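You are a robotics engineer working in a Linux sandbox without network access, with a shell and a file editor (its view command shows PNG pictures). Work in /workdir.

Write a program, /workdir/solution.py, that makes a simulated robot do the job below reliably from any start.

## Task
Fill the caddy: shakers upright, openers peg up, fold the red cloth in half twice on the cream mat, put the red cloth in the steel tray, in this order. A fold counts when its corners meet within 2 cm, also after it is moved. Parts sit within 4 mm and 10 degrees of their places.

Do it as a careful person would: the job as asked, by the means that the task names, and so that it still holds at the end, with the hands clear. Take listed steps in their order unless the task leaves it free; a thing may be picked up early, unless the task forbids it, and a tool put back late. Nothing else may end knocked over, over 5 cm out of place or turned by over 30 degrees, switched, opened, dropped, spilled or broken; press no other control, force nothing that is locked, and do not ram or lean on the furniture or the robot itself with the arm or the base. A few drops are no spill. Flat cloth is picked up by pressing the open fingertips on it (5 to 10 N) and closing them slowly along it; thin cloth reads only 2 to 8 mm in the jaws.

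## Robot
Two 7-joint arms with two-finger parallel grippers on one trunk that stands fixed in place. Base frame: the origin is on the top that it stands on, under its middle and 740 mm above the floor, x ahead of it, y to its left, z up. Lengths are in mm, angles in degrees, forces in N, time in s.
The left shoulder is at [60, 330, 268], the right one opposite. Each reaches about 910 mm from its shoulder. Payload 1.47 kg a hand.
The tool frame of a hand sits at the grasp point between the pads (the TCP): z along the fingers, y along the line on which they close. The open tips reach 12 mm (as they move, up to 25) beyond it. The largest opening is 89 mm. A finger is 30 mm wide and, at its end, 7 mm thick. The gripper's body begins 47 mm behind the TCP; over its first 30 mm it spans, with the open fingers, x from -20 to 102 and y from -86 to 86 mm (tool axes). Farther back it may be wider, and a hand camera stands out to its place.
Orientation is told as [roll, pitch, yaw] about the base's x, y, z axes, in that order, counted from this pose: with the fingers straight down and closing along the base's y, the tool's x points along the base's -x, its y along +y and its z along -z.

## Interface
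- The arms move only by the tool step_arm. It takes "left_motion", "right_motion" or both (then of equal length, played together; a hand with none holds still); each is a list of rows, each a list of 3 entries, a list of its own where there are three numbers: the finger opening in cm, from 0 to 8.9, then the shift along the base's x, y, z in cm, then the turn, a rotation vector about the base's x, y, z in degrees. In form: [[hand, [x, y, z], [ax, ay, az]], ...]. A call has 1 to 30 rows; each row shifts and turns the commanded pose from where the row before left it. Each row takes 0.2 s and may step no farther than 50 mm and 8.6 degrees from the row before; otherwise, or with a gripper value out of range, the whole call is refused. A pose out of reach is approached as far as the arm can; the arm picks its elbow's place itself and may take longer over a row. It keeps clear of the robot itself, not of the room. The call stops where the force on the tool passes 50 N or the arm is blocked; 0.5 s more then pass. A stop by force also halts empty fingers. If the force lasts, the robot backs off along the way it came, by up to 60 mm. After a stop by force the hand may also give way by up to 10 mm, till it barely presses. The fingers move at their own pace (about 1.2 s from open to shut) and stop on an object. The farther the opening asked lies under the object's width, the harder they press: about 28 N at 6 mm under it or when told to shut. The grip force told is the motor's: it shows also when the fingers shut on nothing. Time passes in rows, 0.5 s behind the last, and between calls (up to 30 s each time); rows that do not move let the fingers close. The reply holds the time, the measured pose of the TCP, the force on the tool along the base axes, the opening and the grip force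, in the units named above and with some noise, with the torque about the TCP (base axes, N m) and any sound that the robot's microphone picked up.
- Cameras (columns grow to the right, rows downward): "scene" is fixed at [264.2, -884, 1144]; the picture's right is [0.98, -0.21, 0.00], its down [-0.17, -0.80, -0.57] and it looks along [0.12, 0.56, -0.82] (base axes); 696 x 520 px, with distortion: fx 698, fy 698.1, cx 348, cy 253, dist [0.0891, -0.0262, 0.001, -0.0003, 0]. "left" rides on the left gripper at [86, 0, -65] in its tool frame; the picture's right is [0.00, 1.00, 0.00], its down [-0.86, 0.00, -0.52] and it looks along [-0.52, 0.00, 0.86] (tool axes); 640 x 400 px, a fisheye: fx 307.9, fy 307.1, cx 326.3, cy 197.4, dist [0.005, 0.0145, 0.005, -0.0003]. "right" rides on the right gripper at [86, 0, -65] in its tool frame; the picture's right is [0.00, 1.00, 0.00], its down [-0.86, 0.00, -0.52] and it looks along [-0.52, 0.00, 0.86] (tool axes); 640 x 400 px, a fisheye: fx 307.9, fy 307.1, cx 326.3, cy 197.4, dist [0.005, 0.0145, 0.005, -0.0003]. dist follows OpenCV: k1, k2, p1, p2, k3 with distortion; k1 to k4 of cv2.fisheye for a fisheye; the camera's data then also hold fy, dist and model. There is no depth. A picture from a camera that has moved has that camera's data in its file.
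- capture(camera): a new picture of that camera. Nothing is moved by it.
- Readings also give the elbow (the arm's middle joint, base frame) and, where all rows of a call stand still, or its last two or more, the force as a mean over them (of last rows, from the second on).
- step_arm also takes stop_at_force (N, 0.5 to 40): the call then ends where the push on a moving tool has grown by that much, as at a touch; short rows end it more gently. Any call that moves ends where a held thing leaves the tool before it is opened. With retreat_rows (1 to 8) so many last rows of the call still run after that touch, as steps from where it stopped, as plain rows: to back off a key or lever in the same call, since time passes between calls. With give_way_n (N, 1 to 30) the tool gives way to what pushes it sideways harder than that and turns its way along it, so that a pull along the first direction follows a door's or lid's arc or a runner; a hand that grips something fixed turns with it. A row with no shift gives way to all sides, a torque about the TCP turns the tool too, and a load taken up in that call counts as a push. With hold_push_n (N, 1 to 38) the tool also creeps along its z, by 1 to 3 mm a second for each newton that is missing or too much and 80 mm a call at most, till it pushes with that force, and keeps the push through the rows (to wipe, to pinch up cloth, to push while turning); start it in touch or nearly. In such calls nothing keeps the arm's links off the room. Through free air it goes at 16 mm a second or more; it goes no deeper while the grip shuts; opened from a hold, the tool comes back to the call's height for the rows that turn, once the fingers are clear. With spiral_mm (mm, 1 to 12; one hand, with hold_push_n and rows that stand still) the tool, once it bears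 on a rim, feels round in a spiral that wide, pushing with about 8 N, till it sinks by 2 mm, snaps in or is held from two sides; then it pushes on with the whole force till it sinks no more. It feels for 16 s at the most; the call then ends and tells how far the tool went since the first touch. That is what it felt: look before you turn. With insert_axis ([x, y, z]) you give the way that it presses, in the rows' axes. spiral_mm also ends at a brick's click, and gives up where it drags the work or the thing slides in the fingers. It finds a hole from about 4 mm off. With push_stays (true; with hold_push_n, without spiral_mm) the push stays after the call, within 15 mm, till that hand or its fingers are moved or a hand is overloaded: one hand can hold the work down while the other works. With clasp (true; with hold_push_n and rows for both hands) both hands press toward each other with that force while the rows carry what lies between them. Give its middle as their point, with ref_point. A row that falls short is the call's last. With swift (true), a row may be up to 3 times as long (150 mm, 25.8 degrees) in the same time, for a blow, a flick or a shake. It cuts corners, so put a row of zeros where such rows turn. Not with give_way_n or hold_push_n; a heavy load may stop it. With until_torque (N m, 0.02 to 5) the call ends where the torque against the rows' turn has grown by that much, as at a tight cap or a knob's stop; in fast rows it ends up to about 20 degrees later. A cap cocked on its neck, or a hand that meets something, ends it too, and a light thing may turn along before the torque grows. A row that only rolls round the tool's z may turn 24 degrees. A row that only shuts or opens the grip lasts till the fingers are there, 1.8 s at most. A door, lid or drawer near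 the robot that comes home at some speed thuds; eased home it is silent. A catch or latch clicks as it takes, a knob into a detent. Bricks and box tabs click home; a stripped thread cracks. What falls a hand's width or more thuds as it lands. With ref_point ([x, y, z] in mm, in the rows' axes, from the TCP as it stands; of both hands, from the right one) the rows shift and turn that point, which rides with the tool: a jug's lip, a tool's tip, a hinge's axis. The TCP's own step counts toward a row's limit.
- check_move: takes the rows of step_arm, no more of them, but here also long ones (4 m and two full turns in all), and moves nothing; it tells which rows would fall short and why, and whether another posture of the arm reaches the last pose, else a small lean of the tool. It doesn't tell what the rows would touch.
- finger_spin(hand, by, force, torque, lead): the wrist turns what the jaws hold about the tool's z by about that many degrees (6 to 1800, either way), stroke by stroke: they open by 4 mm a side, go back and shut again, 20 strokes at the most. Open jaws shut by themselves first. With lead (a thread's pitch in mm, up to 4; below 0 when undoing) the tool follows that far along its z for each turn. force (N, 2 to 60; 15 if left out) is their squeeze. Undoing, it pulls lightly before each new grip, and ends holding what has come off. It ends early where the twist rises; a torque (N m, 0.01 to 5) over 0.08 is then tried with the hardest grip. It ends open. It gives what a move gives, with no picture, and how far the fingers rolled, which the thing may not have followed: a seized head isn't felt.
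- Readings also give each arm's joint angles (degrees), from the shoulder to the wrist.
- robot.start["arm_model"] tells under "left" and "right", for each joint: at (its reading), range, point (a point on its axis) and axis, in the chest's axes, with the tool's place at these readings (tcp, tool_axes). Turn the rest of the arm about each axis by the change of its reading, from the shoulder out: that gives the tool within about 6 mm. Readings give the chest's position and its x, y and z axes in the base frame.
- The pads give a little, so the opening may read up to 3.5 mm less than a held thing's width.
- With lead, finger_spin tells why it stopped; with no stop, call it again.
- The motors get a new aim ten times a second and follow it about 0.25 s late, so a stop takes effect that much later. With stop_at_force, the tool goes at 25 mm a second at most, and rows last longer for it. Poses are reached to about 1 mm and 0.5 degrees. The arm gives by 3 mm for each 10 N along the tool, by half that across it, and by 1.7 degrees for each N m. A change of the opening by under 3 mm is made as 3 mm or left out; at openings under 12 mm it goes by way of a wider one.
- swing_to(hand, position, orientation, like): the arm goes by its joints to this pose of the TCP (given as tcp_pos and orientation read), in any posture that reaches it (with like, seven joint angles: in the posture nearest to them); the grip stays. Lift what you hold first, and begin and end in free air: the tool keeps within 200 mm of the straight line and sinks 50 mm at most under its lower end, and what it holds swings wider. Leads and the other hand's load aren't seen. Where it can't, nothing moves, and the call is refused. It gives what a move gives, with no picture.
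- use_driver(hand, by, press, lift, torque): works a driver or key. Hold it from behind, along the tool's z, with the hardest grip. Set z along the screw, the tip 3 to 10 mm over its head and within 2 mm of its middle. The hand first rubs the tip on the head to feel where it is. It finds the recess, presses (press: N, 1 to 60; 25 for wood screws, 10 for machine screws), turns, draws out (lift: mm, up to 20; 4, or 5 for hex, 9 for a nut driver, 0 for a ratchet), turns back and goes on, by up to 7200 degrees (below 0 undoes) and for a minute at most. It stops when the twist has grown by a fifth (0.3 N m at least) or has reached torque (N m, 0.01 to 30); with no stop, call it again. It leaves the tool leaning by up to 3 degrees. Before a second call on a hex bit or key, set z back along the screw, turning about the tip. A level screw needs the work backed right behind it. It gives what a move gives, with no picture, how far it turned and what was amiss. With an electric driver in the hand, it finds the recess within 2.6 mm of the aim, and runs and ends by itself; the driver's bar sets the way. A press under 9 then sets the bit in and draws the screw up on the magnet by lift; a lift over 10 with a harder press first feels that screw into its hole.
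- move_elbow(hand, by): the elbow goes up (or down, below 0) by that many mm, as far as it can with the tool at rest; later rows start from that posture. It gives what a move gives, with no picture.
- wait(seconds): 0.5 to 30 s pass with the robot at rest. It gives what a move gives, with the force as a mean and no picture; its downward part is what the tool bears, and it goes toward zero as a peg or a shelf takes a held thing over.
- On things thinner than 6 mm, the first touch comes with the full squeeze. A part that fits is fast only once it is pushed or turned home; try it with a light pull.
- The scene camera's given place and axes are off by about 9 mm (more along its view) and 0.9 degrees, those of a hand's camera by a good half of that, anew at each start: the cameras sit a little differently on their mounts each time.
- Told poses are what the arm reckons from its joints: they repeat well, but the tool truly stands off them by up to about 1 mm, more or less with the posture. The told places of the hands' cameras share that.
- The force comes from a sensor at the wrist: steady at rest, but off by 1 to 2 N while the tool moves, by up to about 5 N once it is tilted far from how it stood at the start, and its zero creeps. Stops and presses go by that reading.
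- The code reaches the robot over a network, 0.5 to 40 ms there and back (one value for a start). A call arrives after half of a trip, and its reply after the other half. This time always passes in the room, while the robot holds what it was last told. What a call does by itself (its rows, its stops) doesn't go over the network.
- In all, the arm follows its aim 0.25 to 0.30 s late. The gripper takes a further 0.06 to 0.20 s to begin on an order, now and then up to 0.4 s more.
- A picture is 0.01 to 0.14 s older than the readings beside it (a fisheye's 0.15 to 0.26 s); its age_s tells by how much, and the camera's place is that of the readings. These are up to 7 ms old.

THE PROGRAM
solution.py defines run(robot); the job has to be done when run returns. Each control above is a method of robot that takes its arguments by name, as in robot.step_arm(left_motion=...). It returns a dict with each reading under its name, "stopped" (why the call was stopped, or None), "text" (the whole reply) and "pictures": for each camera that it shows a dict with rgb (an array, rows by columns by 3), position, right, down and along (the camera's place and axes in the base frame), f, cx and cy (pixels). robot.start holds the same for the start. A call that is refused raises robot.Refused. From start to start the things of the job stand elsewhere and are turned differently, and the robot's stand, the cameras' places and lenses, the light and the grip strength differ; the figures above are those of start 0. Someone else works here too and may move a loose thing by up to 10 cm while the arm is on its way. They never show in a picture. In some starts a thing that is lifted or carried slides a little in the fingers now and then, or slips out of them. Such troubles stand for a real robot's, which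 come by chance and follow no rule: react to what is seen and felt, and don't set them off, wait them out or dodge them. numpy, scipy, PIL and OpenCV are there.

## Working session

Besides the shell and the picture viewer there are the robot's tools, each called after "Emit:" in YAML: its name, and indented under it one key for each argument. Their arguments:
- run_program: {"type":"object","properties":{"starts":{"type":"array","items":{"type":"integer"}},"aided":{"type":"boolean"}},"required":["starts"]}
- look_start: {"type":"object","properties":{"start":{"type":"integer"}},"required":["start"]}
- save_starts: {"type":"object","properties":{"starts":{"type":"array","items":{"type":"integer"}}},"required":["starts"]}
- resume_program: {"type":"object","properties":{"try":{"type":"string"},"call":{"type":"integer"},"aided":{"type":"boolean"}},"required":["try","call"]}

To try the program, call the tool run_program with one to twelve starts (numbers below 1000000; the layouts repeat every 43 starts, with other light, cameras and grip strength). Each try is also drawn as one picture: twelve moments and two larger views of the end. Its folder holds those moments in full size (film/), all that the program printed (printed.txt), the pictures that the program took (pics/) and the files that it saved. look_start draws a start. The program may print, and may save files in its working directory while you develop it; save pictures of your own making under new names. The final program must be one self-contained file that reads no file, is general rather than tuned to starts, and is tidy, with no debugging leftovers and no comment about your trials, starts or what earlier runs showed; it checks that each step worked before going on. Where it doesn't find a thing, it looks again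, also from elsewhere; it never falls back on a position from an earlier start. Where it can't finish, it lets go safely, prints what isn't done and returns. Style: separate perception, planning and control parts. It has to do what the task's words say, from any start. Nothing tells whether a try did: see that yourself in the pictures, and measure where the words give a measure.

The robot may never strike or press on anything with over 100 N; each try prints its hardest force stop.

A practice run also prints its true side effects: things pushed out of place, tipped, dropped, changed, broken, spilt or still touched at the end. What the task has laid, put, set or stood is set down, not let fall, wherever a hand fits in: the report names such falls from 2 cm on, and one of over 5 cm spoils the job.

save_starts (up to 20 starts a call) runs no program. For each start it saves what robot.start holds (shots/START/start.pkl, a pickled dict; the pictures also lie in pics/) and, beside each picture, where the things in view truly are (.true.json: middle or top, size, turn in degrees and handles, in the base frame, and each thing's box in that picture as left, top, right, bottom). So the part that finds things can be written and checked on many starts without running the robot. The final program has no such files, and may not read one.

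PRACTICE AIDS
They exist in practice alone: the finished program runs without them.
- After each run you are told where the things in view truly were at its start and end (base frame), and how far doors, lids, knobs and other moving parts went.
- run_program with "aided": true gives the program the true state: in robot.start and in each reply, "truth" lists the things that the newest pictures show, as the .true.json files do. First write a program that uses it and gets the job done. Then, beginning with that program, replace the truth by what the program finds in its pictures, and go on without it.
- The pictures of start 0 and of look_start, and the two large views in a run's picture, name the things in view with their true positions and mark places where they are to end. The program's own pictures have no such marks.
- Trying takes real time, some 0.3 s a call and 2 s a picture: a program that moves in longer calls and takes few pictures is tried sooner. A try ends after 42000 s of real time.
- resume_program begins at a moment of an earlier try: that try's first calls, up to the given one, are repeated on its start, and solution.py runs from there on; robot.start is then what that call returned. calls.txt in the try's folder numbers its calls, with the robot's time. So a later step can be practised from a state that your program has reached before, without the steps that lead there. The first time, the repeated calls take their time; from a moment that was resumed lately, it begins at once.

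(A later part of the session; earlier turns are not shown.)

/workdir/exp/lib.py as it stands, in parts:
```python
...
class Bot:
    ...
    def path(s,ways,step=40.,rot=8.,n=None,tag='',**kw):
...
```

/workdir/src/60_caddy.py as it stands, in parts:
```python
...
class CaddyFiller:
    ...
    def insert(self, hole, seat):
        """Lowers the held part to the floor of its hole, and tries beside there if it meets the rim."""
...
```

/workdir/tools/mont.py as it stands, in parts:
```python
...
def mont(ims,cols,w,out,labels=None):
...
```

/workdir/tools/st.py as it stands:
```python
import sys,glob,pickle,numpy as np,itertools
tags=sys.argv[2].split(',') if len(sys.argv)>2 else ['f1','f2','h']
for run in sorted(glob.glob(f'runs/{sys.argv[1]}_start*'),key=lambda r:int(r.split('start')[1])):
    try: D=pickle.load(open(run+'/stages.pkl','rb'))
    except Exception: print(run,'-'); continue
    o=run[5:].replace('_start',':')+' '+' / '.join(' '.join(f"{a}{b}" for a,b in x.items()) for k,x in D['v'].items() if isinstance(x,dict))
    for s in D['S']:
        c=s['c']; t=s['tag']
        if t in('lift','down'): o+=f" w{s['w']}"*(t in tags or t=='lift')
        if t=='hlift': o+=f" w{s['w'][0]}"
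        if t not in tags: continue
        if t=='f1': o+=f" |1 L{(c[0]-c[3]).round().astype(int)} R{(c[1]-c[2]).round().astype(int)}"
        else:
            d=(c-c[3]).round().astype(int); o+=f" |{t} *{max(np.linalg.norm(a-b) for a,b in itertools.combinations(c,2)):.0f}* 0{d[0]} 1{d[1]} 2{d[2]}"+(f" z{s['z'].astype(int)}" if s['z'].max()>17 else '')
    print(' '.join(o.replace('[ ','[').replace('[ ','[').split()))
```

Emit:
run_program:
  starts: [0,1,3,8,11,15,16,30,31,32,33,37]
  aided: true

```text
start 0: the program ran to its end; ended at 108 s after 53 calls; force stops 0; side effects: none; picture: runs/014_start0/film.png
truly, at the start (base frame, mm): stall caddy middle [351.0, -336.0, 16.0], turned 4.0 degrees; salt shaker middle [154.0, -274.0, 37.0], turned -149.0 degrees; peg opener middle [370.0, -247.0, 9.0], turned -87.0 degrees; mint shaker middle [161.0, -161.0, 37.0], turned 70.0 degrees; peg opener middle [403.0, -177.0, 9.0], turned -82.0 degrees; spice shaker middle [289.0, -251.0, 37.0], turned -92.0 degrees; red cloth middle [421.0, 21.0, 5.0], its own corners [[228.0, 172.0, 5.0], [223.0, -110.0, 6.0], [605.0, -123.0, 5.0], [611.0, 159.0, 5.0]], 100% lying open; cream mat top [429.0, 30.0, 4.0], turned -90.0 degrees; tray top [640.0, -266.0, 4.0], turned -3.0 degrees; steel tray middle [640.0, -266.0, 10.0], turned -3.0 degrees
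truly, at the end (base frame, mm): stall caddy middle [351.0, -336.0, 16.0], turned 4.0 degrees; salt shaker middle [154.0, -274.0, 37.0], turned -149.0 degrees; peg opener middle [370.0, -247.0, 9.0], turned -87.0 degrees; mint shaker middle [161.0, -161.0, 37.0], turned 70.0 degrees; peg opener middle [403.0, -177.0, 9.0], turned -82.0 degrees; spice shaker middle [289.0, -251.0, 37.0], turned -92.0 degrees; red cloth middle [659.0, -254.0, 9.0], its own corners [[586.0, -162.0, 19.0], [576.0, -185.0, 13.0], [574.0, -195.0, 20.0], [594.0, -162.0, 7.0]], 28% lying open; cream mat top [429.0, 30.0, 4.0], turned -90.0 degrees; tray top [640.0, -266.0, 4.0], turned -3.0 degrees; steel tray middle [640.0, -266.0, 10.0], turned -3.0 degrees
Done 108.0

start 1: the program ran to its end; ended at 101 s after 53 calls; force stops 0; side effects: none; picture: runs/014_start1/film.png
truly, at the start (base frame, mm): stall caddy middle [322.0, -334.0, 16.0], turned -3.0 degrees; salt shaker middle [288.0, -253.0, 37.0], turned -118.0 degrees; peg opener middle [238.0, -163.0, 9.0], turned -92.0 degrees; mint shaker middle [418.0, -244.0, 37.0], turned 16.0 degrees; peg opener middle [349.0, -166.0, 9.0], turned -93.0 degrees; spice shaker middle [129.0, -212.0, 37.0], turned -145.0 degrees; red cloth middle [430.0, 30.0, 5.0], its own corners [[235.0, 179.0, 5.0], [233.0, -104.0, 6.0], [616.0, -113.0, 5.0], [619.0, 170.0, 5.0]], 100% lying open; cream mat top [429.0, 30.0, 4.0], turned -90.0 degrees; tray top [629.0, -257.0, 4.0], turned 0.0 degrees; steel tray middle [629.0, -257.0, 10.0], turned 0.0 degrees
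truly, at the end (base frame, mm): stall caddy middle [322.0, -334.0, 16.0], turned -3.0 degrees; salt shaker middle [288.0, -253.0, 37.0], turned -118.0 degrees; peg opener middle [238.0, -163.0, 9.0], turned -92.0 degrees; mint shaker middle [418.0, -244.0, 37.0], turned 16.0 degrees; peg opener middle [349.0, -166.0, 9.0], turned -93.0 degrees; spice shaker middle [129.0, -212.0, 37.0], turned -145.0 degrees; red cloth middle [598.0, -159.0, 12.0], its own corners [[494.0, -59.0, 5.0], [541.0, -327.0, 6.0], [497.0, -162.0, 21.0], [553.0, 21.0, 6.0]], 54% lying open; cream mat top [429.0, 30.0, 4.0], turned -90.0 degrees; tray top [629.0, -257.0, 4.0], turned 0.0 degrees; steel tray middle [629.0, -257.0, 10.0], turned 0.0 degrees
Done 101.1

start 3: the program ran to its end; ended at 106 s after 53 calls; force stops 0; side effects: none; picture: runs/014_start3/film.png
truly, at the start (base frame, mm): stall caddy middle [332.0, -344.0, 16.0], turned 3.0 degrees; salt shaker middle [126.0, -203.0, 37.0], turned -54.0 degrees; peg opener middle [261.0, -190.0, 9.0], turned -82.0 degrees; mint shaker middle [296.0, -244.0, 37.0], turned -131.0 degrees; peg opener middle [383.0, -172.0, 9.0], turned -97.0 degrees; spice shaker middle [426.0, -235.0, 37.0], turned -107.0 degrees; red cloth middle [430.0, 30.0, 5.0], its own corners [[235.0, 179.0, 5.0], [233.0, -104.0, 6.0], [616.0, -113.0, 5.0], [619.0, 170.0, 5.0]], 100% lying open; cream mat top [429.0, 30.0, 4.0], turned -90.0 degrees; tray top [629.0, -257.0, 4.0], turned 0.0 degrees; steel tray middle [629.0, -257.0, 10.0], turned 0.0 degrees
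truly, at the end (base frame, mm): stall caddy middle [332.0, -344.0, 16.0], turned 3.0 degrees; salt shaker middle [126.0, -203.0, 37.0], turned -54.0 degrees; peg opener middle [261.0, -190.0, 9.0], turned -82.0 degrees; mint shaker middle [296.0, -244.0, 37.0], turned -131.0 degrees; peg opener middle [383.0, -172.0, 9.0], turned -97.0 degrees; spice shaker middle [426.0, -235.0, 37.0], turned -107.0 degrees; red cloth middle [632.0, -255.0, 8.0], its own corners [[548.0, -156.0, 7.0], [556.0, -187.0, 9.0], [554.0, -209.0, 10.0], [556.0, -156.0, 5.0]], 29% lying open; cream mat top [429.0, 30.0, 4.0], turned -90.0 degrees; tray top [629.0, -257.0, 4.0], turned 0.0 degrees; steel tray middle [629.0, -257.0, 10.0], turned 0.0 degrees
Done 106.1

start 8: the program ran to its end; ended at 109 s after 52 calls; force stops 0; side effects: none; picture: runs/014_start8/film.png
truly, at the start (base frame, mm): stall caddy middle [325.0, -348.0, 16.0], turned 0.0 degrees; salt shaker middle [176.0, -164.0, 37.0], turned -62.0 degrees; peg opener middle [325.0, -231.0, 9.0], turned -115.0 degrees; mint shaker middle [242.0, -257.0, 37.0], turned -93.0 degrees; peg opener middle [389.0, -169.0, 9.0], turned -86.0 degrees; spice shaker middle [445.0, -232.0, 37.0], turned 64.0 degrees; red cloth middle [430.0, 30.0, 5.0], its own corners [[235.0, 179.0, 5.0], [233.0, -104.0, 6.0], [616.0, -113.0, 5.0], [619.0, 170.0, 5.0]], 100% lying open; cream mat top [429.0, 30.0, 4.0], turned -90.0 degrees; tray top [644.0, -270.0, 4.0], turned -3.0 degrees; steel tray middle [644.0, -270.0, 10.0], turned -3.0 degrees
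truly, at the end (base frame, mm): stall caddy middle [325.0, -348.0, 16.0], turned 0.0 degrees; salt shaker middle [176.0, -164.0, 37.0], turned -62.0 degrees; peg opener middle [325.0, -231.0, 9.0], turned -115.0 degrees; mint shaker middle [242.0, -257.0, 37.0], turned -93.0 degrees; peg opener middle [389.0, -169.0, 9.0], turned -86.0 degrees; spice shaker middle [445.0, -232.0, 37.0], turned 64.0 degrees; red cloth middle [624.0, -252.0, 9.0], its own corners [[561.0, -153.0, 37.0], [566.0, -168.0, 22.0], [566.0, -180.0, 24.0], [569.0, -156.0, 32.0]], 28% lying open; cream mat top [429.0, 30.0, 4.0], turned -90.0 degrees; tray top [644.0, -270.0, 4.0], turned -3.0 degrees; steel tray middle [644.0, -270.0, 10.0], turned -3.0 degrees
Done 109.0

start 11: the program ran to its end; ended at 114 s after 54 calls; force stops 0; side effects: none; picture: runs/014_start11/film.png
truly, at the start (base frame, mm): stall caddy middle [346.0, -347.0, 16.0], turned -1.0 degrees; salt shaker middle [112.0, -132.0, 37.0], turned 43.0 degrees; peg opener middle [216.0, -171.0, 9.0], turned -84.0 degrees; mint shaker middle [353.0, -216.0, 37.0], turned -93.0 degrees; peg opener middle [436.0, -174.0, 9.0], turned -84.0 degrees; spice shaker middle [263.0, -236.0, 37.0], turned -41.0 degrees; red cloth middle [420.0, 36.0, 5.0], its own corners [[220.0, 178.0, 5.0], [228.0, -104.0, 6.0], [611.0, -100.0, 5.0], [603.0, 182.0, 5.0]], 100% lying open; cream mat top [429.0, 30.0, 4.0], turned -90.0 degrees; tray top [632.0, -269.0, 4.0], turned -1.0 degrees; steel tray middle [632.0, -269.0, 10.0], turned -1.0 degrees
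truly, at the end (base frame, mm): stall caddy middle [346.0, -347.0, 16.0], turned -1.0 degrees; salt shaker middle [112.0, -132.0, 37.0], turned 43.0 degrees; peg opener middle [216.0, -171.0, 9.0], turned -84.0 degrees; mint shaker middle [353.0, -216.0, 37.0], turned -93.0 degrees; peg opener middle [436.0, -174.0, 9.0], turned -84.0 degrees; spice shaker middle [263.0, -236.0, 37.0], turned -41.0 degrees; red cloth middle [601.0, -177.0, 11.0], its own corners [[506.0, -78.0, 7.0], [613.0, -271.0, 5.0], [482.0, -185.0, 13.0], [555.0, 4.0, 6.0]], 51% lying open; cream mat top [429.0, 30.0, 4.0], turned -90.0 degrees; tray top [632.0, -269.0, 4.0], turned -1.0 degrees; steel tray middle [632.0, -269.0, 10.0], turned -1.0 degrees
Done 113.8

start 15: the program ran to its end; ended at 21 s after 7 calls; force stops 0; side effects: none; picture: runs/014_start15/film.png
truly, at the start (base frame, mm): stall caddy middle [318.0, -345.0, 16.0], turned -2.0 degrees; salt shaker middle [153.0, -249.0, 37.0], turned 119.0 degrees; peg opener middle [291.0, -239.0, 9.0], turned -66.0 degrees; mint shaker middle [165.0, -134.0, 37.0], turned -78.0 degrees; peg opener middle [376.0, -167.0, 9.0], turned -87.0 degrees; spice shaker middle [403.0, -232.0, 37.0], turned -115.0 degrees; red cloth middle [423.0, 33.0, 5.0], its own corners [[221.0, 172.0, 5.0], [233.0, -110.0, 6.0], [616.0, -100.0, 5.0], [604.0, 182.0, 5.0]], 100% lying open; cream mat top [429.0, 30.0, 4.0], turned -90.0 degrees; tray top [637.0, -264.0, 4.0], turned -1.0 degrees; steel tray middle [637.0, -264.0, 10.0], turned -1.0 degrees
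truly, at the end (base frame, mm): stall caddy middle [318.0, -345.0, 16.0], turned -2.0 degrees; salt shaker middle [153.0, -249.0, 37.0], turned 119.0 degrees; peg opener middle [291.0, -239.0, 9.0], turned -66.0 degrees; mint shaker middle [165.0, -134.0, 37.0], turned -78.0 degrees; peg opener middle [376.0, -167.0, 9.0], turned -87.0 degrees; spice shaker middle [403.0, -232.0, 37.0], turned -115.0 degrees; red cloth middle [423.0, 33.0, 5.0], its own corners [[221.0, 172.0, 5.0], [233.0, -110.0, 6.0], [616.0, -100.0, 5.0], [604.0, 182.0, 5.0]], 100% lying open; cream mat top [429.0, 30.0, 4.0], turned -90.0 degrees; tray top [637.0, -264.0, 4.0], turned -1.0 degrees; steel tray middle [637.0, -264.0, 10.0], turned -1.0 degrees
!! <run_path>.Failure: a move was refused: it found no way there; nothing moved

start 16: the program ran to its end; ended at 105 s after 52 calls; force stops 0; side effects: none; picture: runs/014_start16/film.png
truly, at the start (base frame, mm): stall caddy middle [334.0, -333.0, 16.0], turned 5.0 degrees; salt shaker middle [247.0, -253.0, 37.0], turned 14.0 degrees; peg opener middle [212.0, -174.0, 9.0], turned -118.0 degrees; mint shaker middle [82.0, -167.0, 37.0], turned -36.0 degrees; peg opener middle [406.0, -193.0, 9.0], turned -89.0 degrees; spice shaker middle [326.0, -237.0, 37.0], turned -90.0 degrees; red cloth middle [446.0, 32.0, 5.0], its own corners [[251.0, 180.0, 5.0], [250.0, -103.0, 6.0], [633.0, -110.0, 5.0], [634.0, 173.0, 5.0]], 100% lying open; cream mat top [429.0, 30.0, 4.0], turned -90.0 degrees; tray top [633.0, -263.0, 4.0], turned 1.0 degrees; steel tray middle [633.0, -263.0, 10.0], turned 1.0 degrees
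truly, at the end (base frame, mm): stall caddy middle [334.0, -333.0, 16.0], turned 5.0 degrees; salt shaker middle [247.0, -253.0, 37.0], turned 14.0 degrees; peg opener middle [212.0, -174.0, 9.0], turned -118.0 degrees; mint shaker middle [82.0, -167.0, 37.0], turned -36.0 degrees; peg opener middle [406.0, -193.0, 9.0], turned -89.0 degrees; spice shaker middle [326.0, -237.0, 37.0], turned -90.0 degrees; red cloth middle [620.0, -203.0, 9.0], its own corners [[507.0, -77.0, 6.0], [549.0, -346.0, 7.0], [554.0, -345.0, 5.0], [518.0, -77.0, 5.0]], 50% lying open; cream mat top [429.0, 30.0, 4.0], turned -90.0 degrees; tray top [633.0, -263.0, 4.0], turned 1.0 degrees; steel tray middle [633.0, -263.0, 10.0], turned 1.0 degrees
Done 105.1

start 30: the program ran to its end; ended at 104 s after 53 calls; force stops 0; side effects: none; picture: runs/014_start30/film.png
truly, at the start (base frame, mm): stall caddy middle [347.0, -318.0, 16.0], turned 1.0 degrees; salt shaker middle [154.0, -177.0, 37.0], turned 41.0 degrees; peg opener middle [273.0, -243.0, 9.0], turned -86.0 degrees; mint shaker middle [180.0, -328.0, 37.0], turned -4.0 degrees; peg opener middle [345.0, -197.0, 9.0], turned -91.0 degrees; spice shaker middle [444.0, -235.0, 37.0], turned -106.0 degrees; red cloth middle [417.0, 32.0, 5.0], its own corners [[223.0, 182.0, 5.0], [219.0, -100.0, 6.0], [602.0, -112.0, 5.0], [606.0, 171.0, 5.0]], 100% lying open; cream mat top [429.0, 30.0, 4.0], turned -90.0 degrees; tray top [629.0, -267.0, 4.0], turned -1.0 degrees; steel tray middle [629.0, -267.0, 10.0], turned -1.0 degrees
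truly, at the end (base frame, mm): stall caddy middle [347.0, -318.0, 16.0], turned 1.0 degrees; peg opener middle [273.0, -243.0, 9.0], turned -86.0 degrees; mint shaker middle [180.0, -328.0, 37.0], turned -4.0 degrees; peg opener middle [345.0, -197.0, 9.0], turned -91.0 degrees; spice shaker middle [444.0, -235.0, 37.0], turned -106.0 degrees; red cloth middle [634.0, -261.0, 8.0], its own corners [[541.0, -182.0, 7.0], [559.0, -180.0, 16.0], [557.0, -204.0, 18.0], [550.0, -185.0, 5.0]], 28% lying open; cream mat top [429.0, 30.0, 4.0], turned -90.0 degrees; tray top [629.0, -267.0, 4.0], turned -1.0 degrees; steel tray middle [629.0, -267.0, 10.0], turned -1.0 degrees
Done 103.9

start 31: the program ran to its end; ended at 103 s after 53 calls; force stops 0; side effects: none; picture: runs/014_start31/film.png
truly, at the start (base frame, mm): stall caddy middle [339.0, -325.0, 16.0], turned 0.0 degrees; salt shaker middle [258.0, -244.0, 37.0], turned -84.0 degrees; peg opener middle [343.0, -259.0, 9.0], turned -91.0 degrees; mint shaker middle [158.0, -207.0, 37.0], turned -11.0 degrees; peg opener middle [386.0, -171.0, 9.0], turned -84.0 degrees; spice shaker middle [436.0, -231.0, 37.0], turned -78.0 degrees; red cloth middle [414.0, 28.0, 5.0], its own corners [[219.0, 176.0, 5.0], [218.0, -107.0, 6.0], [601.0, -114.0, 5.0], [602.0, 169.0, 5.0]], 100% lying open; cream mat top [429.0, 30.0, 4.0], turned -90.0 degrees; tray top [629.0, -266.0, 4.0], turned -3.0 degrees; steel tray middle [629.0, -266.0, 10.0], turned -3.0 degrees
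truly, at the end (base frame, mm): stall caddy middle [339.0, -325.0, 16.0], turned 0.0 degrees; salt shaker middle [258.0, -244.0, 37.0], turned -84.0 degrees; peg opener middle [343.0, -259.0, 9.0], turned -91.0 degrees; peg opener middle [386.0, -171.0, 9.0], turned -84.0 degrees; spice shaker middle [436.0, -231.0, 37.0], turned -78.0 degrees; red cloth middle [593.0, -154.0, 11.0], its own corners [[493.0, -53.0, 6.0], [532.0, -321.0, 6.0], [500.0, -150.0, 21.0], [554.0, 30.0, 6.0]], 55% lying open; cream mat top [429.0, 30.0, 4.0], turned -90.0 degrees; tray top [629.0, -266.0, 4.0], turned -3.0 degrees; steel tray middle [629.0, -266.0, 10.0], turned -3.0 degrees
Done 102.7

start 32: the program ran to its end; ended at 108 s after 53 calls; force stops 0; side effects: none; picture: runs/014_start32/film.png
truly, at the start (base frame, mm): stall caddy middle [339.0, -337.0, 16.0], turned -2.0 degrees; salt shaker middle [76.0, -196.0, 37.0], turned 177.0 degrees; peg opener middle [242.0, -204.0, 9.0], turned -100.0 degrees; mint shaker middle [328.0, -227.0, 37.0], turned 170.0 degrees; peg opener middle [426.0, -171.0, 9.0], turned -81.0 degrees; spice shaker middle [422.0, -253.0, 37.0], turned -102.0 degrees; red cloth middle [431.0, 23.0, 5.0], its own corners [[235.0, 169.0, 5.0], [236.0, -113.0, 6.0], [619.0, -117.0, 5.0], [618.0, 165.0, 5.0]], 100% lying open; cream mat top [429.0, 30.0, 4.0], turned -90.0 degrees; tray top [641.0, -258.0, 4.0], turned 3.0 degrees; steel tray middle [641.0, -258.0, 10.0], turned 3.0 degrees
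truly, at the end (base frame, mm): stall caddy middle [339.0, -337.0, 16.0], turned -2.0 degrees; salt shaker middle [76.0, -196.0, 37.0], turned 177.0 degrees; peg opener middle [242.0, -204.0, 9.0], turned -100.0 degrees; mint shaker middle [328.0, -227.0, 37.0], turned 170.0 degrees; peg opener middle [426.0, -171.0, 9.0], turned -81.0 degrees; spice shaker middle [422.0, -253.0, 37.0], turned -102.0 degrees; red cloth middle [638.0, -234.0, 12.0], its own corners [[630.0, -109.0, 22.0], [604.0, -137.0, 34.0], [549.0, -265.0, 12.0], [630.0, -117.0, 22.0]], 30% lying open; cream mat top [429.0, 30.0, 4.0], turned -90.0 degrees; tray top [641.0, -258.0, 4.0], turned 3.0 degrees; steel tray middle [641.0, -258.0, 10.0], turned 3.0 degrees
Done 107.5

start 33: the program ran to its end; ended at 115 s after 54 calls; force stops 0; side effects: none; picture: runs/014_start33/film.png
truly, at the start (base frame, mm): stall caddy middle [290.0, -341.0, 16.0], turned 3.0 degrees; salt shaker middle [191.0, -239.0, 37.0], turned -166.0 degrees; peg opener middle [236.0, -174.0, 9.0], turned -107.0 degrees; mint shaker middle [323.0, -223.0, 37.0], turned -116.0 degrees; peg opener middle [367.0, -170.0, 9.0], turned -95.0 degrees; spice shaker middle [412.0, -252.0, 37.0], turned 20.0 degrees; red cloth middle [430.0, 30.0, 5.0], its own corners [[235.0, 179.0, 5.0], [233.0, -104.0, 6.0], [616.0, -113.0, 5.0], [619.0, 170.0, 5.0]], 100% lying open; cream mat top [429.0, 30.0, 4.0], turned -90.0 degrees; tray top [630.0, -265.0, 4.0], turned 4.0 degrees; steel tray middle [630.0, -265.0, 10.0], turned 4.0 degrees
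truly, at the end (base frame, mm): stall caddy middle [290.0, -341.0, 16.0], turned 3.0 degrees; salt shaker middle [191.0, -239.0, 37.0], turned -166.0 degrees; peg opener middle [236.0, -174.0, 9.0], turned -107.0 degrees; mint shaker middle [323.0, -223.0, 37.0], turned -116.0 degrees; peg opener middle [367.0, -170.0, 9.0], turned -95.0 degrees; spice shaker middle [412.0, -252.0, 37.0], turned 20.0 degrees; red cloth middle [631.0, -267.0, 9.0], its own corners [[533.0, -195.0, 7.0], [544.0, -199.0, 23.0], [563.0, -212.0, 17.0], [544.0, -199.0, 5.0]], 25% lying open; cream mat top [429.0, 30.0, 4.0], turned -90.0 degrees; tray top [630.0, -265.0, 4.0], turned 4.0 degrees; steel tray middle [630.0, -265.0, 10.0], turned 4.0 degrees
Done 114.6

start 37: the program ran to its end; ended at 107 s after 53 calls; force stops 0; side effects: none; picture: runs/014_start37/film.png
truly, at the start (base frame, mm): stall caddy middle [310.0, -337.0, 16.0], turned 0.0 degrees; salt shaker middle [273.0, -241.0, 37.0], turned 83.0 degrees; peg opener middle [234.0, -180.0, 9.0], turned -99.0 degrees; mint shaker middle [353.0, -231.0, 37.0], turned 21.0 degrees; peg opener middle [367.0, -173.0, 9.0], turned -97.0 degrees; spice shaker middle [445.0, -250.0, 37.0], turned -160.0 degrees; red cloth middle [416.0, 29.0, 5.0], its own corners [[217.0, 172.0, 5.0], [223.0, -110.0, 6.0], [606.0, -108.0, 5.0], [600.0, 174.0, 5.0]], 100% lying open; cream mat top [429.0, 30.0, 4.0], turned -90.0 degrees; tray top [629.0, -257.0, 4.0], turned 0.0 degrees; steel tray middle [629.0, -257.0, 10.0], turned 0.0 degrees
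truly, at the end (base frame, mm): stall caddy middle [310.0, -337.0, 16.0], turned 0.0 degrees; salt shaker middle [273.0, -241.0, 37.0], turned 83.0 degrees; peg opener middle [234.0, -180.0, 9.0], turned -99.0 degrees; mint shaker middle [353.0, -231.0, 37.0], turned 21.0 degrees; peg opener middle [367.0, -173.0, 9.0], turned -97.0 degrees; spice shaker middle [445.0, -250.0, 37.0], turned -160.0 degrees; red cloth middle [589.0, -164.0, 17.0], its own corners [[462.0, -109.0, 6.0], [499.0, -168.0, 30.0], [564.0, -287.0, 5.0], [472.0, -108.0, 5.0]], 37% lying open; cream mat top [429.0, 30.0, 4.0], turned -90.0 degrees; tray top [629.0, -257.0, 4.0], turned 0.0 degrees; steel tray middle [629.0, -257.0, 10.0], turned 0.0 degrees
Done 107.2
```

```bash
cd /workdir; python3 tools/st.py 014; grep -h "TRUE" runs/014_start0/out.txt runs/014_start3/out.txt runs/014_start33/out.txt; sed -n 1,12p runs/014_start15/out.txt | cut -c1-250
```

```text
014:0 a36 o-8 F7 roll4 lean20 / atmid a36 o-10 F6 roll0 |1 L[-7 4] R[-4 3] w[6.8, 6.1] |f2 *25* 0[-8 4] 1[-11 -12] 2[-8 -21] z[7 20 24 5] w2.9 |h *39* 0[-8 0] 1[-18 -23] 2[-20 -33] z[19 13 20 7]
014:1 a36 o7 F7 roll0 lean20 / atmid a30 o-10 F6 roll6 |1 L[-9 3] R[-4 3] w[0.0, 0.0] |f2 *285* 0[-8 3] 1[-11 -279] 2[-7 -282] w2.3 |h *348* 0[-59 -80] 1[-12 -348] 2[-56 -183] z[5 6 21 6]
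014:3 a28 o-8 F7 roll4 lean20 / atmid a44 o-10 F6 roll6 |1 L[-9 4] R[-3 3] w[1.6, 2.4] |f2 *41* 0[-9 4] 1[9 -13] 2[16 -29] w4.0 |h *53* 0[-8 0] 1[0 -31] 2[-2 -53]
014:8 a44 o-8 F7 roll4 lean20 / atcorner a50 o-6 F6 roll4 |1 L[-10 3] R[-4 2] w[6.8, 9.6] |f2 *37* 0[-10 3] 1[-2 -21] 2[2 -32] z[6 19 24 5] w5.2 |h *27* 0[-8 3] 1[-3 -12] 2[-3 -24] z[37 22 24 32]
014:11 a46 o7 F7 roll0 lean20 / atalong a25 o-25 F7 roll0 in14 |1 L[-9 4] R[-2 3] w[0.0, 0.0] |f2 *286* 0[-8 4] 1[11 -276] 2[14 -281] w3.0 |h *281* 0[-49 -82] 1[58 -275] 2[-73 -189]
runs/014_start15 -
014:16 a40 o7 F12 roll0 lean20 / atmid a36 o-10 F6 roll0 |1 L[-10 3] R[-4 3] w[0.3, 0.0] |f2 *285* 0[-10 3] 1[ 9 -277] 2[13 -281] w4.1 |h *272* 0[-11 0] 1[31 -269] 2[36 -268]
014:30 a36 o-8 F7 roll0 lean0 / atmid a30 o-10 F6 roll6 |1 L[-10 3] R[-3 3] w[5.9, 4.3] |f2 *24* 0[-10 1] 1[6 19] 2[12 7] z[7 17 20 5] w12.4 |h *27* 0[-9 3] 1[9 5] 2[7 -19] z[7 16 18 5]
014:31 a40 o7 F7 roll0 lean0 / atmid a44 o-10 F6 roll6 |1 L[-10 3] R[-2 2] w[0.3, 0.0] |f2 *284* 0[-10 2] 1[-6 -279] 2[-3 -282] w1.9 |h *352* 0[-61 -83] 1[-22 -351] 2[-54 -180] z[6 6 21 6]
014:32 a28 o-8 F7 roll0 lean30 / atcorner a50 o-6 F6 roll4 |1 L[-9 4] R[-5 4] w[2.1, 2.1] |f2 *215* 0[-8 6] 1[-6 -28] 2[77 -191] w5.3 |h *176* 0[0 8] 1[-26 -20] 2[-81 -148] z[22 34 12 22]
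014:33 a36 o-8 F4 roll4 lean10 / atalong a25 o-25 F7 roll0 in14 |1 L[-10 3] R[-6 3] w[6.0, 3.6] |f2 *25* 0[-10 4] 1[0 -5] 2[8 -14] z[7 23 24 5] w4.4 |h *34* 0[-11 4] 1[0 0] 2[19 -13] z[7 23 17 5]
014:37 a54 o8 F7 roll0 lean20 / atmid a36 o-10 F3 roll6 |1 L[-10 3] R[-4 3] w[3.2, 3.2] |f2 *195* 0[-10 1] 1[1 -74] 2[68 -178] w1.6 |h *205* 0[-10 -1] 1[27 -60] 2[92 -179] z[6 30 5 5]
  TRUE f1 [[-7, 140, 7], [-17, -143, 8], [-13, -146, 5], [0, 136, 5]] hull [[171, -157], [183, 122], [-7, 140], [-17, -143]] top 18.0
  TRUE lift [[0, 147, 7], [-14, -94, 27], [-10, -93, 22], [7, 143, 5]] hull [[173, -105], [190, 122], [0, 147], [-14, -94]] top 41.0
  TRUE down [[2, 155, 7], [-5, 101, 18], [-1, 99, 14], [10, 151, 5]] hull [[171, -10], [191, 120], [2, 155], [-18, 11]] top 32.0
  TRUE open [[2, 155, 7], [-2, 103, 37], [1, 97, 32], [10, 151, 5]] hull [[171, -11], [191, 120], [2, 155], [-18, 11]] top 37.0
  TRUE f2 [[2, 155, 7], [-1, 139, 20], [2, 130, 24], [10, 151, 5]] hull [[171, -10], [192, 120], [2, 155], [-18, 11]] top 27.0
  TRUE hlift [[-12, 146, 7], [-12, 129, 21], [-10, 123, 22], [-4, 141, 5]] hull [[160, 3], [180, 135], [-12, 146], [-1, 21]] top 51.0
  TRUE hdown [[157, -192, 17], [146, -220, 15], [147, -228, 18], [165, -192, 7]] hull [[287, -366], [340, -245], [157, -192], [131, -331]] top 48.0
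  TRUE h [[157, -192, 19], [147, -215, 13], [145, -225, 20], [165, -192, 7]] hull [[302, -373], [341, -242], [157, -192], [125, -336]] top 27.0
  TRUE f1 [[-10, 148, 7], [-14, -135, 8], [-11, -138, 5], [-1, 144, 5]] hull [[173, -146], [181, 133], [-10, 148], [-14, -135]] top 19.0
  TRUE lift [[-15, 152, 7], [-4, -92, 41], [4, -129, 5], [-5, 149, 5]] hull [[4, -129], [181, -99], [177, 145], [-15, 152]] top 41.0
  TRUE down [[-16, 153, 7], [1, 124, 32], [9, 102, 42], [-7, 149, 5]] hull [[-11, 7], [180, 4], [176, 149], [-16, 153]] top 42.0
  TRUE open [[-16, 153, 7], [4, 133, 24], [14, 96, 43], [-7, 149, 5]] hull [[-11, 7], [180, 2], [177, 149], [-16, 153]] top 43.0
  TRUE f2 [[-16, 153, 7], [2, 136, 8], [9, 120, 10], [-7, 149, 5]] hull [[-11, 7], [180, 2], [176, 149], [-16, 153]] top 27.0
  TRUE hlift [[-12, 167, 7], [2, 141, 8], [6, 119, 10], [-3, 162, 5]] hull [[157, 6], [180, 148], [-12, 167], [5, 18]] top 55.0
  TRUE hdown [[118, -186, 7], [127, -217, 9], [126, -239, 10], [127, -186, 5]] hull [[266, -354], [305, -224], [118, -186], [113, -337]] top 58.0
  TRUE h [[119, -186, 7], [127, -217, 9], [125, -239, 10], [127, -186, 5]] hull [[279, -372], [305, -222], [119, -186], [106, -343]] top 32.0
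  TRUE f1 [[-9, 147, 6], [-12, -136, 8], [-6, -139, 5], [1, 144, 5]] hull [[-12, -136], [175, -145], [182, 134], [-9, 147]] top 20.0
  TRUE lift [[-8, 151, 7], [-7, -84, 30], [0, -84, 26], [2, 148, 5]] hull [[-7, -84], [179, -92], [182, 137], [-8, 151]] top 47.0
  TRUE down [[-7, 157, 7], [-4, 110, 19], [3, 109, 16], [3, 153, 5]] hull [[176, 0], [184, 136], [-7, 157], [-14, 12]] top 37.0
  TRUE open [[-7, 157, 7], [10, 106, 42], [15, 104, 33], [3, 153, 5]] hull [[176, -2], [184, 136], [-7, 157], [-14, 12]] top 42.0
  TRUE f2 [[-7, 157, 7], [3, 148, 23], [11, 139, 24], [3, 153, 5]] hull [[176, -2], [185, 136], [-7, 157], [-14, 12]] top 24.0
  TRUE hlift [[11, 160, 7], [20, 151, 23], [28, 140, 19], [20, 155, 5]] hull [[157, -9], [197, 115], [11, 160], [1, 20]] top 36.0
  TRUE hdown [[104, -225, 7], [115, -230, 22], [133, -246, 18], [115, -229, 5]] hull [[283, -368], [296, -234], [104, -225], [118, -350]] top 42.0
  TRUE h [[104, -225, 7], [115, -229, 23], [134, -242, 17], [115, -229, 5]] hull [[119, -370], [285, -369], [296, -233], [104, -225]] top 33.0
{'f2': {'a': 36, 'o': -8, 'F': 12, 'roll': 4, 'lean': 20}, 'h': {'at': 'mid', 'a': 36, 'o': -10, 'F': 3, 'roll': 6}, 'start': 15}
#1 [6.6] step_arm30  l p[280.1, 289.9, 329.7] o[-0.1, -0.1, 173.7] F[-0.2, 0.2, -0.1] w88.9 g0.1 j[-32, -58, 23, 139, 19, 96, -23] (26s)
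#2 [10.4] step_arm16  l p[279.8, 289.8, 329.9] o[0.1, 0.1, -60.0] F[-0.1, 0.0, -0.1] w88.9 g0.1 j[-73, -78, 33, 135, 36, 116, 72] (19s)
#3 [13.0] step_arm10  r p[380.2, -380.2, 309.6] o[0.0, 0.1, 80.2] F[0.2, -0.1, -0.2] w88.9 g0.1 j[-27, -32, 14, 132, 7, 79, 84] (12s)
#4 [16.6] step_arm11  r p[426.7, -140.2, 179.7] o[0.0, 0.0, 92.0] F[0.4, -0.1, 0.2] w47.6 g0.1 j[-15, -10, 41, 133, 8, 54, 109] (17s)
#5 [18.2] swing_to {'hand': 'right', 'position': [426.7, -140.2, 179.7], 'orientation': [0.0, 0.0, 92.0], 'like': [27.39, -7.31, 0.0, 133.32, -0.01, 53.99, 114.95]} r p[427.2, -140.3, 179.3] o[0.0, 0.0, 92.0] F[0.2, 0.2, 0.5] w47.2 g0.0 j[29, -7, -1,
#6 [21.2] step_arm9  l p[415.4, 199.2, 179.7] o[0.1, 0.0, -87.7] F[0.1, -0.1, 0.0] w48.0 g0.1 j[-74, -78, 67, 134, 65, 98, 61] (17s)
#7 swing_to REFUSED it found no way there; nothing moved
Traceback (most recent call last):
  File "solution.py", line 1286, in _call
    self.state = getattr(self.robot, control)(**arguments)
                 ~~~~~~~~~~~~~~~~~~~~~~~~~~~~^^^^^^^^^^^^^
```

```bash
cd /workdir; for s in 0 30; do ls runs/014_start$s/pics/*.png | grep -v 000_ | xargs -n1 basename | tr '\n' ' '; echo; done; cat > tools/cm.py <<'EOF'
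import sys,glob,cv2; sys.path.insert(0,'/workdir/tools'); from mont import mont
# cm.py run starts idxs  (indices into the pictures after the start's)
run=sys.argv[1]; ims=[];lab=[]; idx=[int(i) for i in sys.argv[3].split(',')]
for s in sys.argv[2].split(','):
    f=[x for x in sorted(glob.glob(f'/workdir/runs/{run}_start{s}/pics/*.png')) if '000_' not in x]
    for i in idx: ims.append(cv2.imread(f[i])[:,70:570]); lab.append(f'{s} {f[i][-13:-4]}')
mont(ims,int(sys.argv[4]) if len(sys.argv)>4 else len(idx),int(sys.argv[5]) if len(sys.argv)>5 else 380,'/workdir/view/m.png',lab)
EOF
python3 tools/cm.py 014 0,30,33 2,4,5,6 4 400
```

```text
024_right.png 038_left.png 039_right.png 042_left.png 043_right.png 045_right.png 051_right.png 061_right.png 064_right.png 068_right.png 
023_right.png 037_left.png 038_right.png 041_left.png 042_right.png 044_right.png 050_right.png 060_right.png 063_right.png 067_right.png 
```

View /workdir/view/m.png

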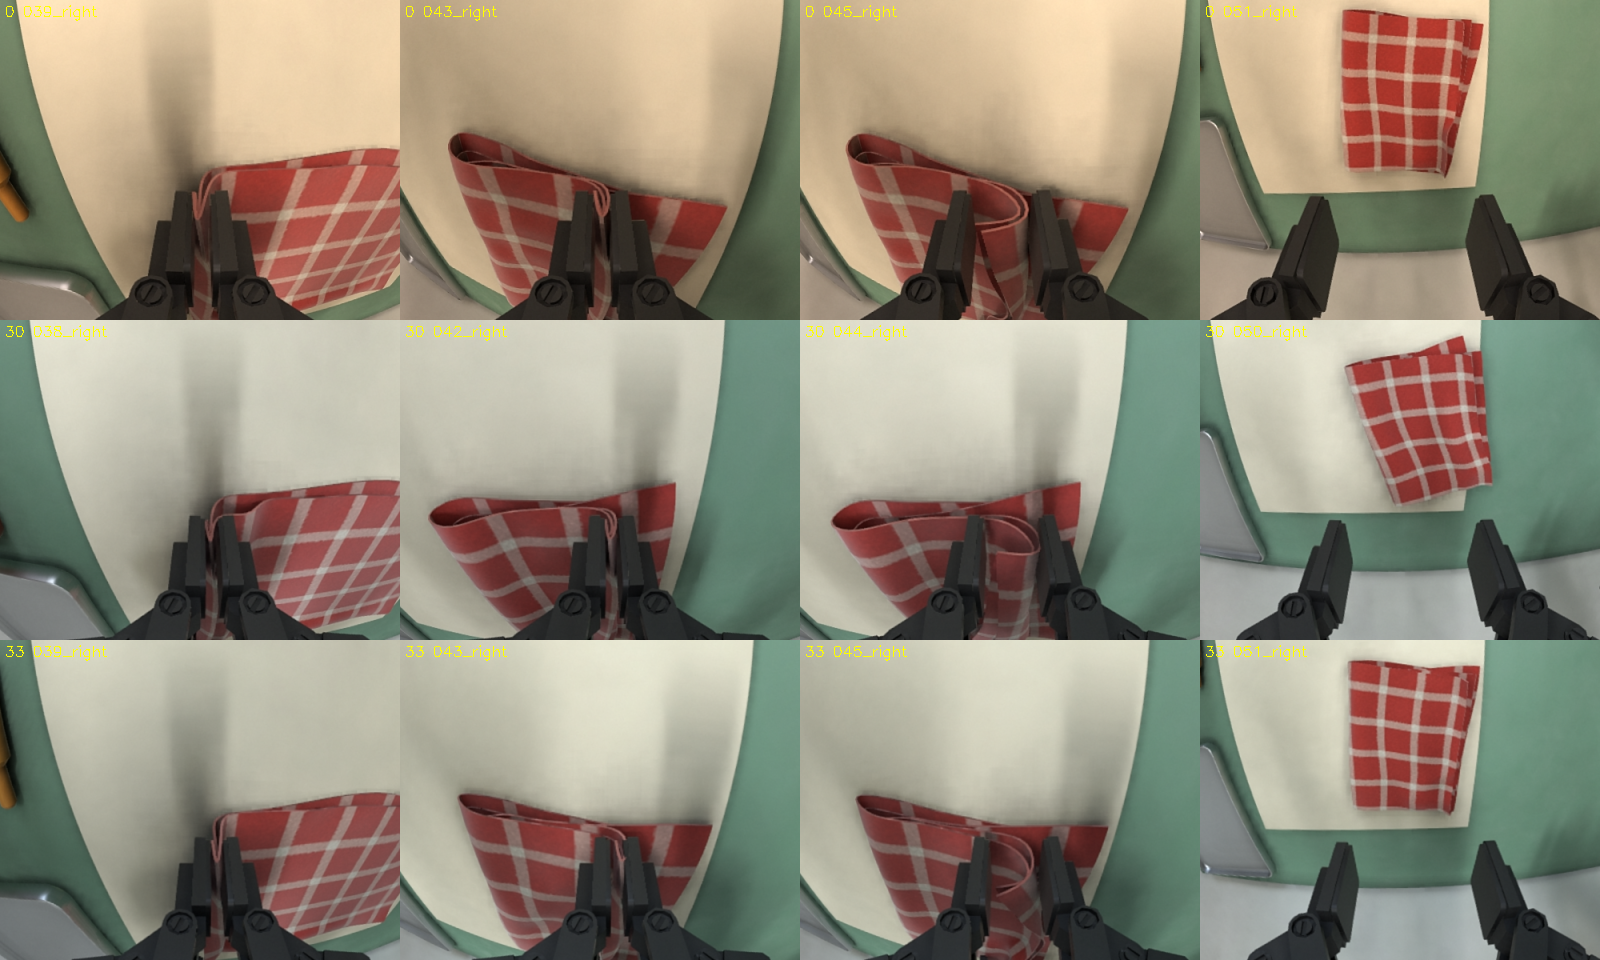

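```bash
cd /workdir; python3 - <<'EOF'
import sys,glob,cv2; sys.path.insert(0,'tools'); from mont import mont
ims=[];lab=[]
for s in (0,33,8):
    f=[x for x in sorted(glob.glob(f'runs/014_start{s}/pics/*.png')) if '000_' not in x]
    ims.append(cv2.imread(f[3])[100:400,150:490]); ims.append(cv2.imread(f[6])[0:240,220:460]); ims.append(cv2.imread(f[7])[100:400,150:490]); ims.append(cv2.imread(f[9])[0:300,150:490]); lab+=[f'{s} left down','f2','hlift','h']
mont(ims,4,380,'view/m.png',lab)
EOF
```

```text
(no output)
```

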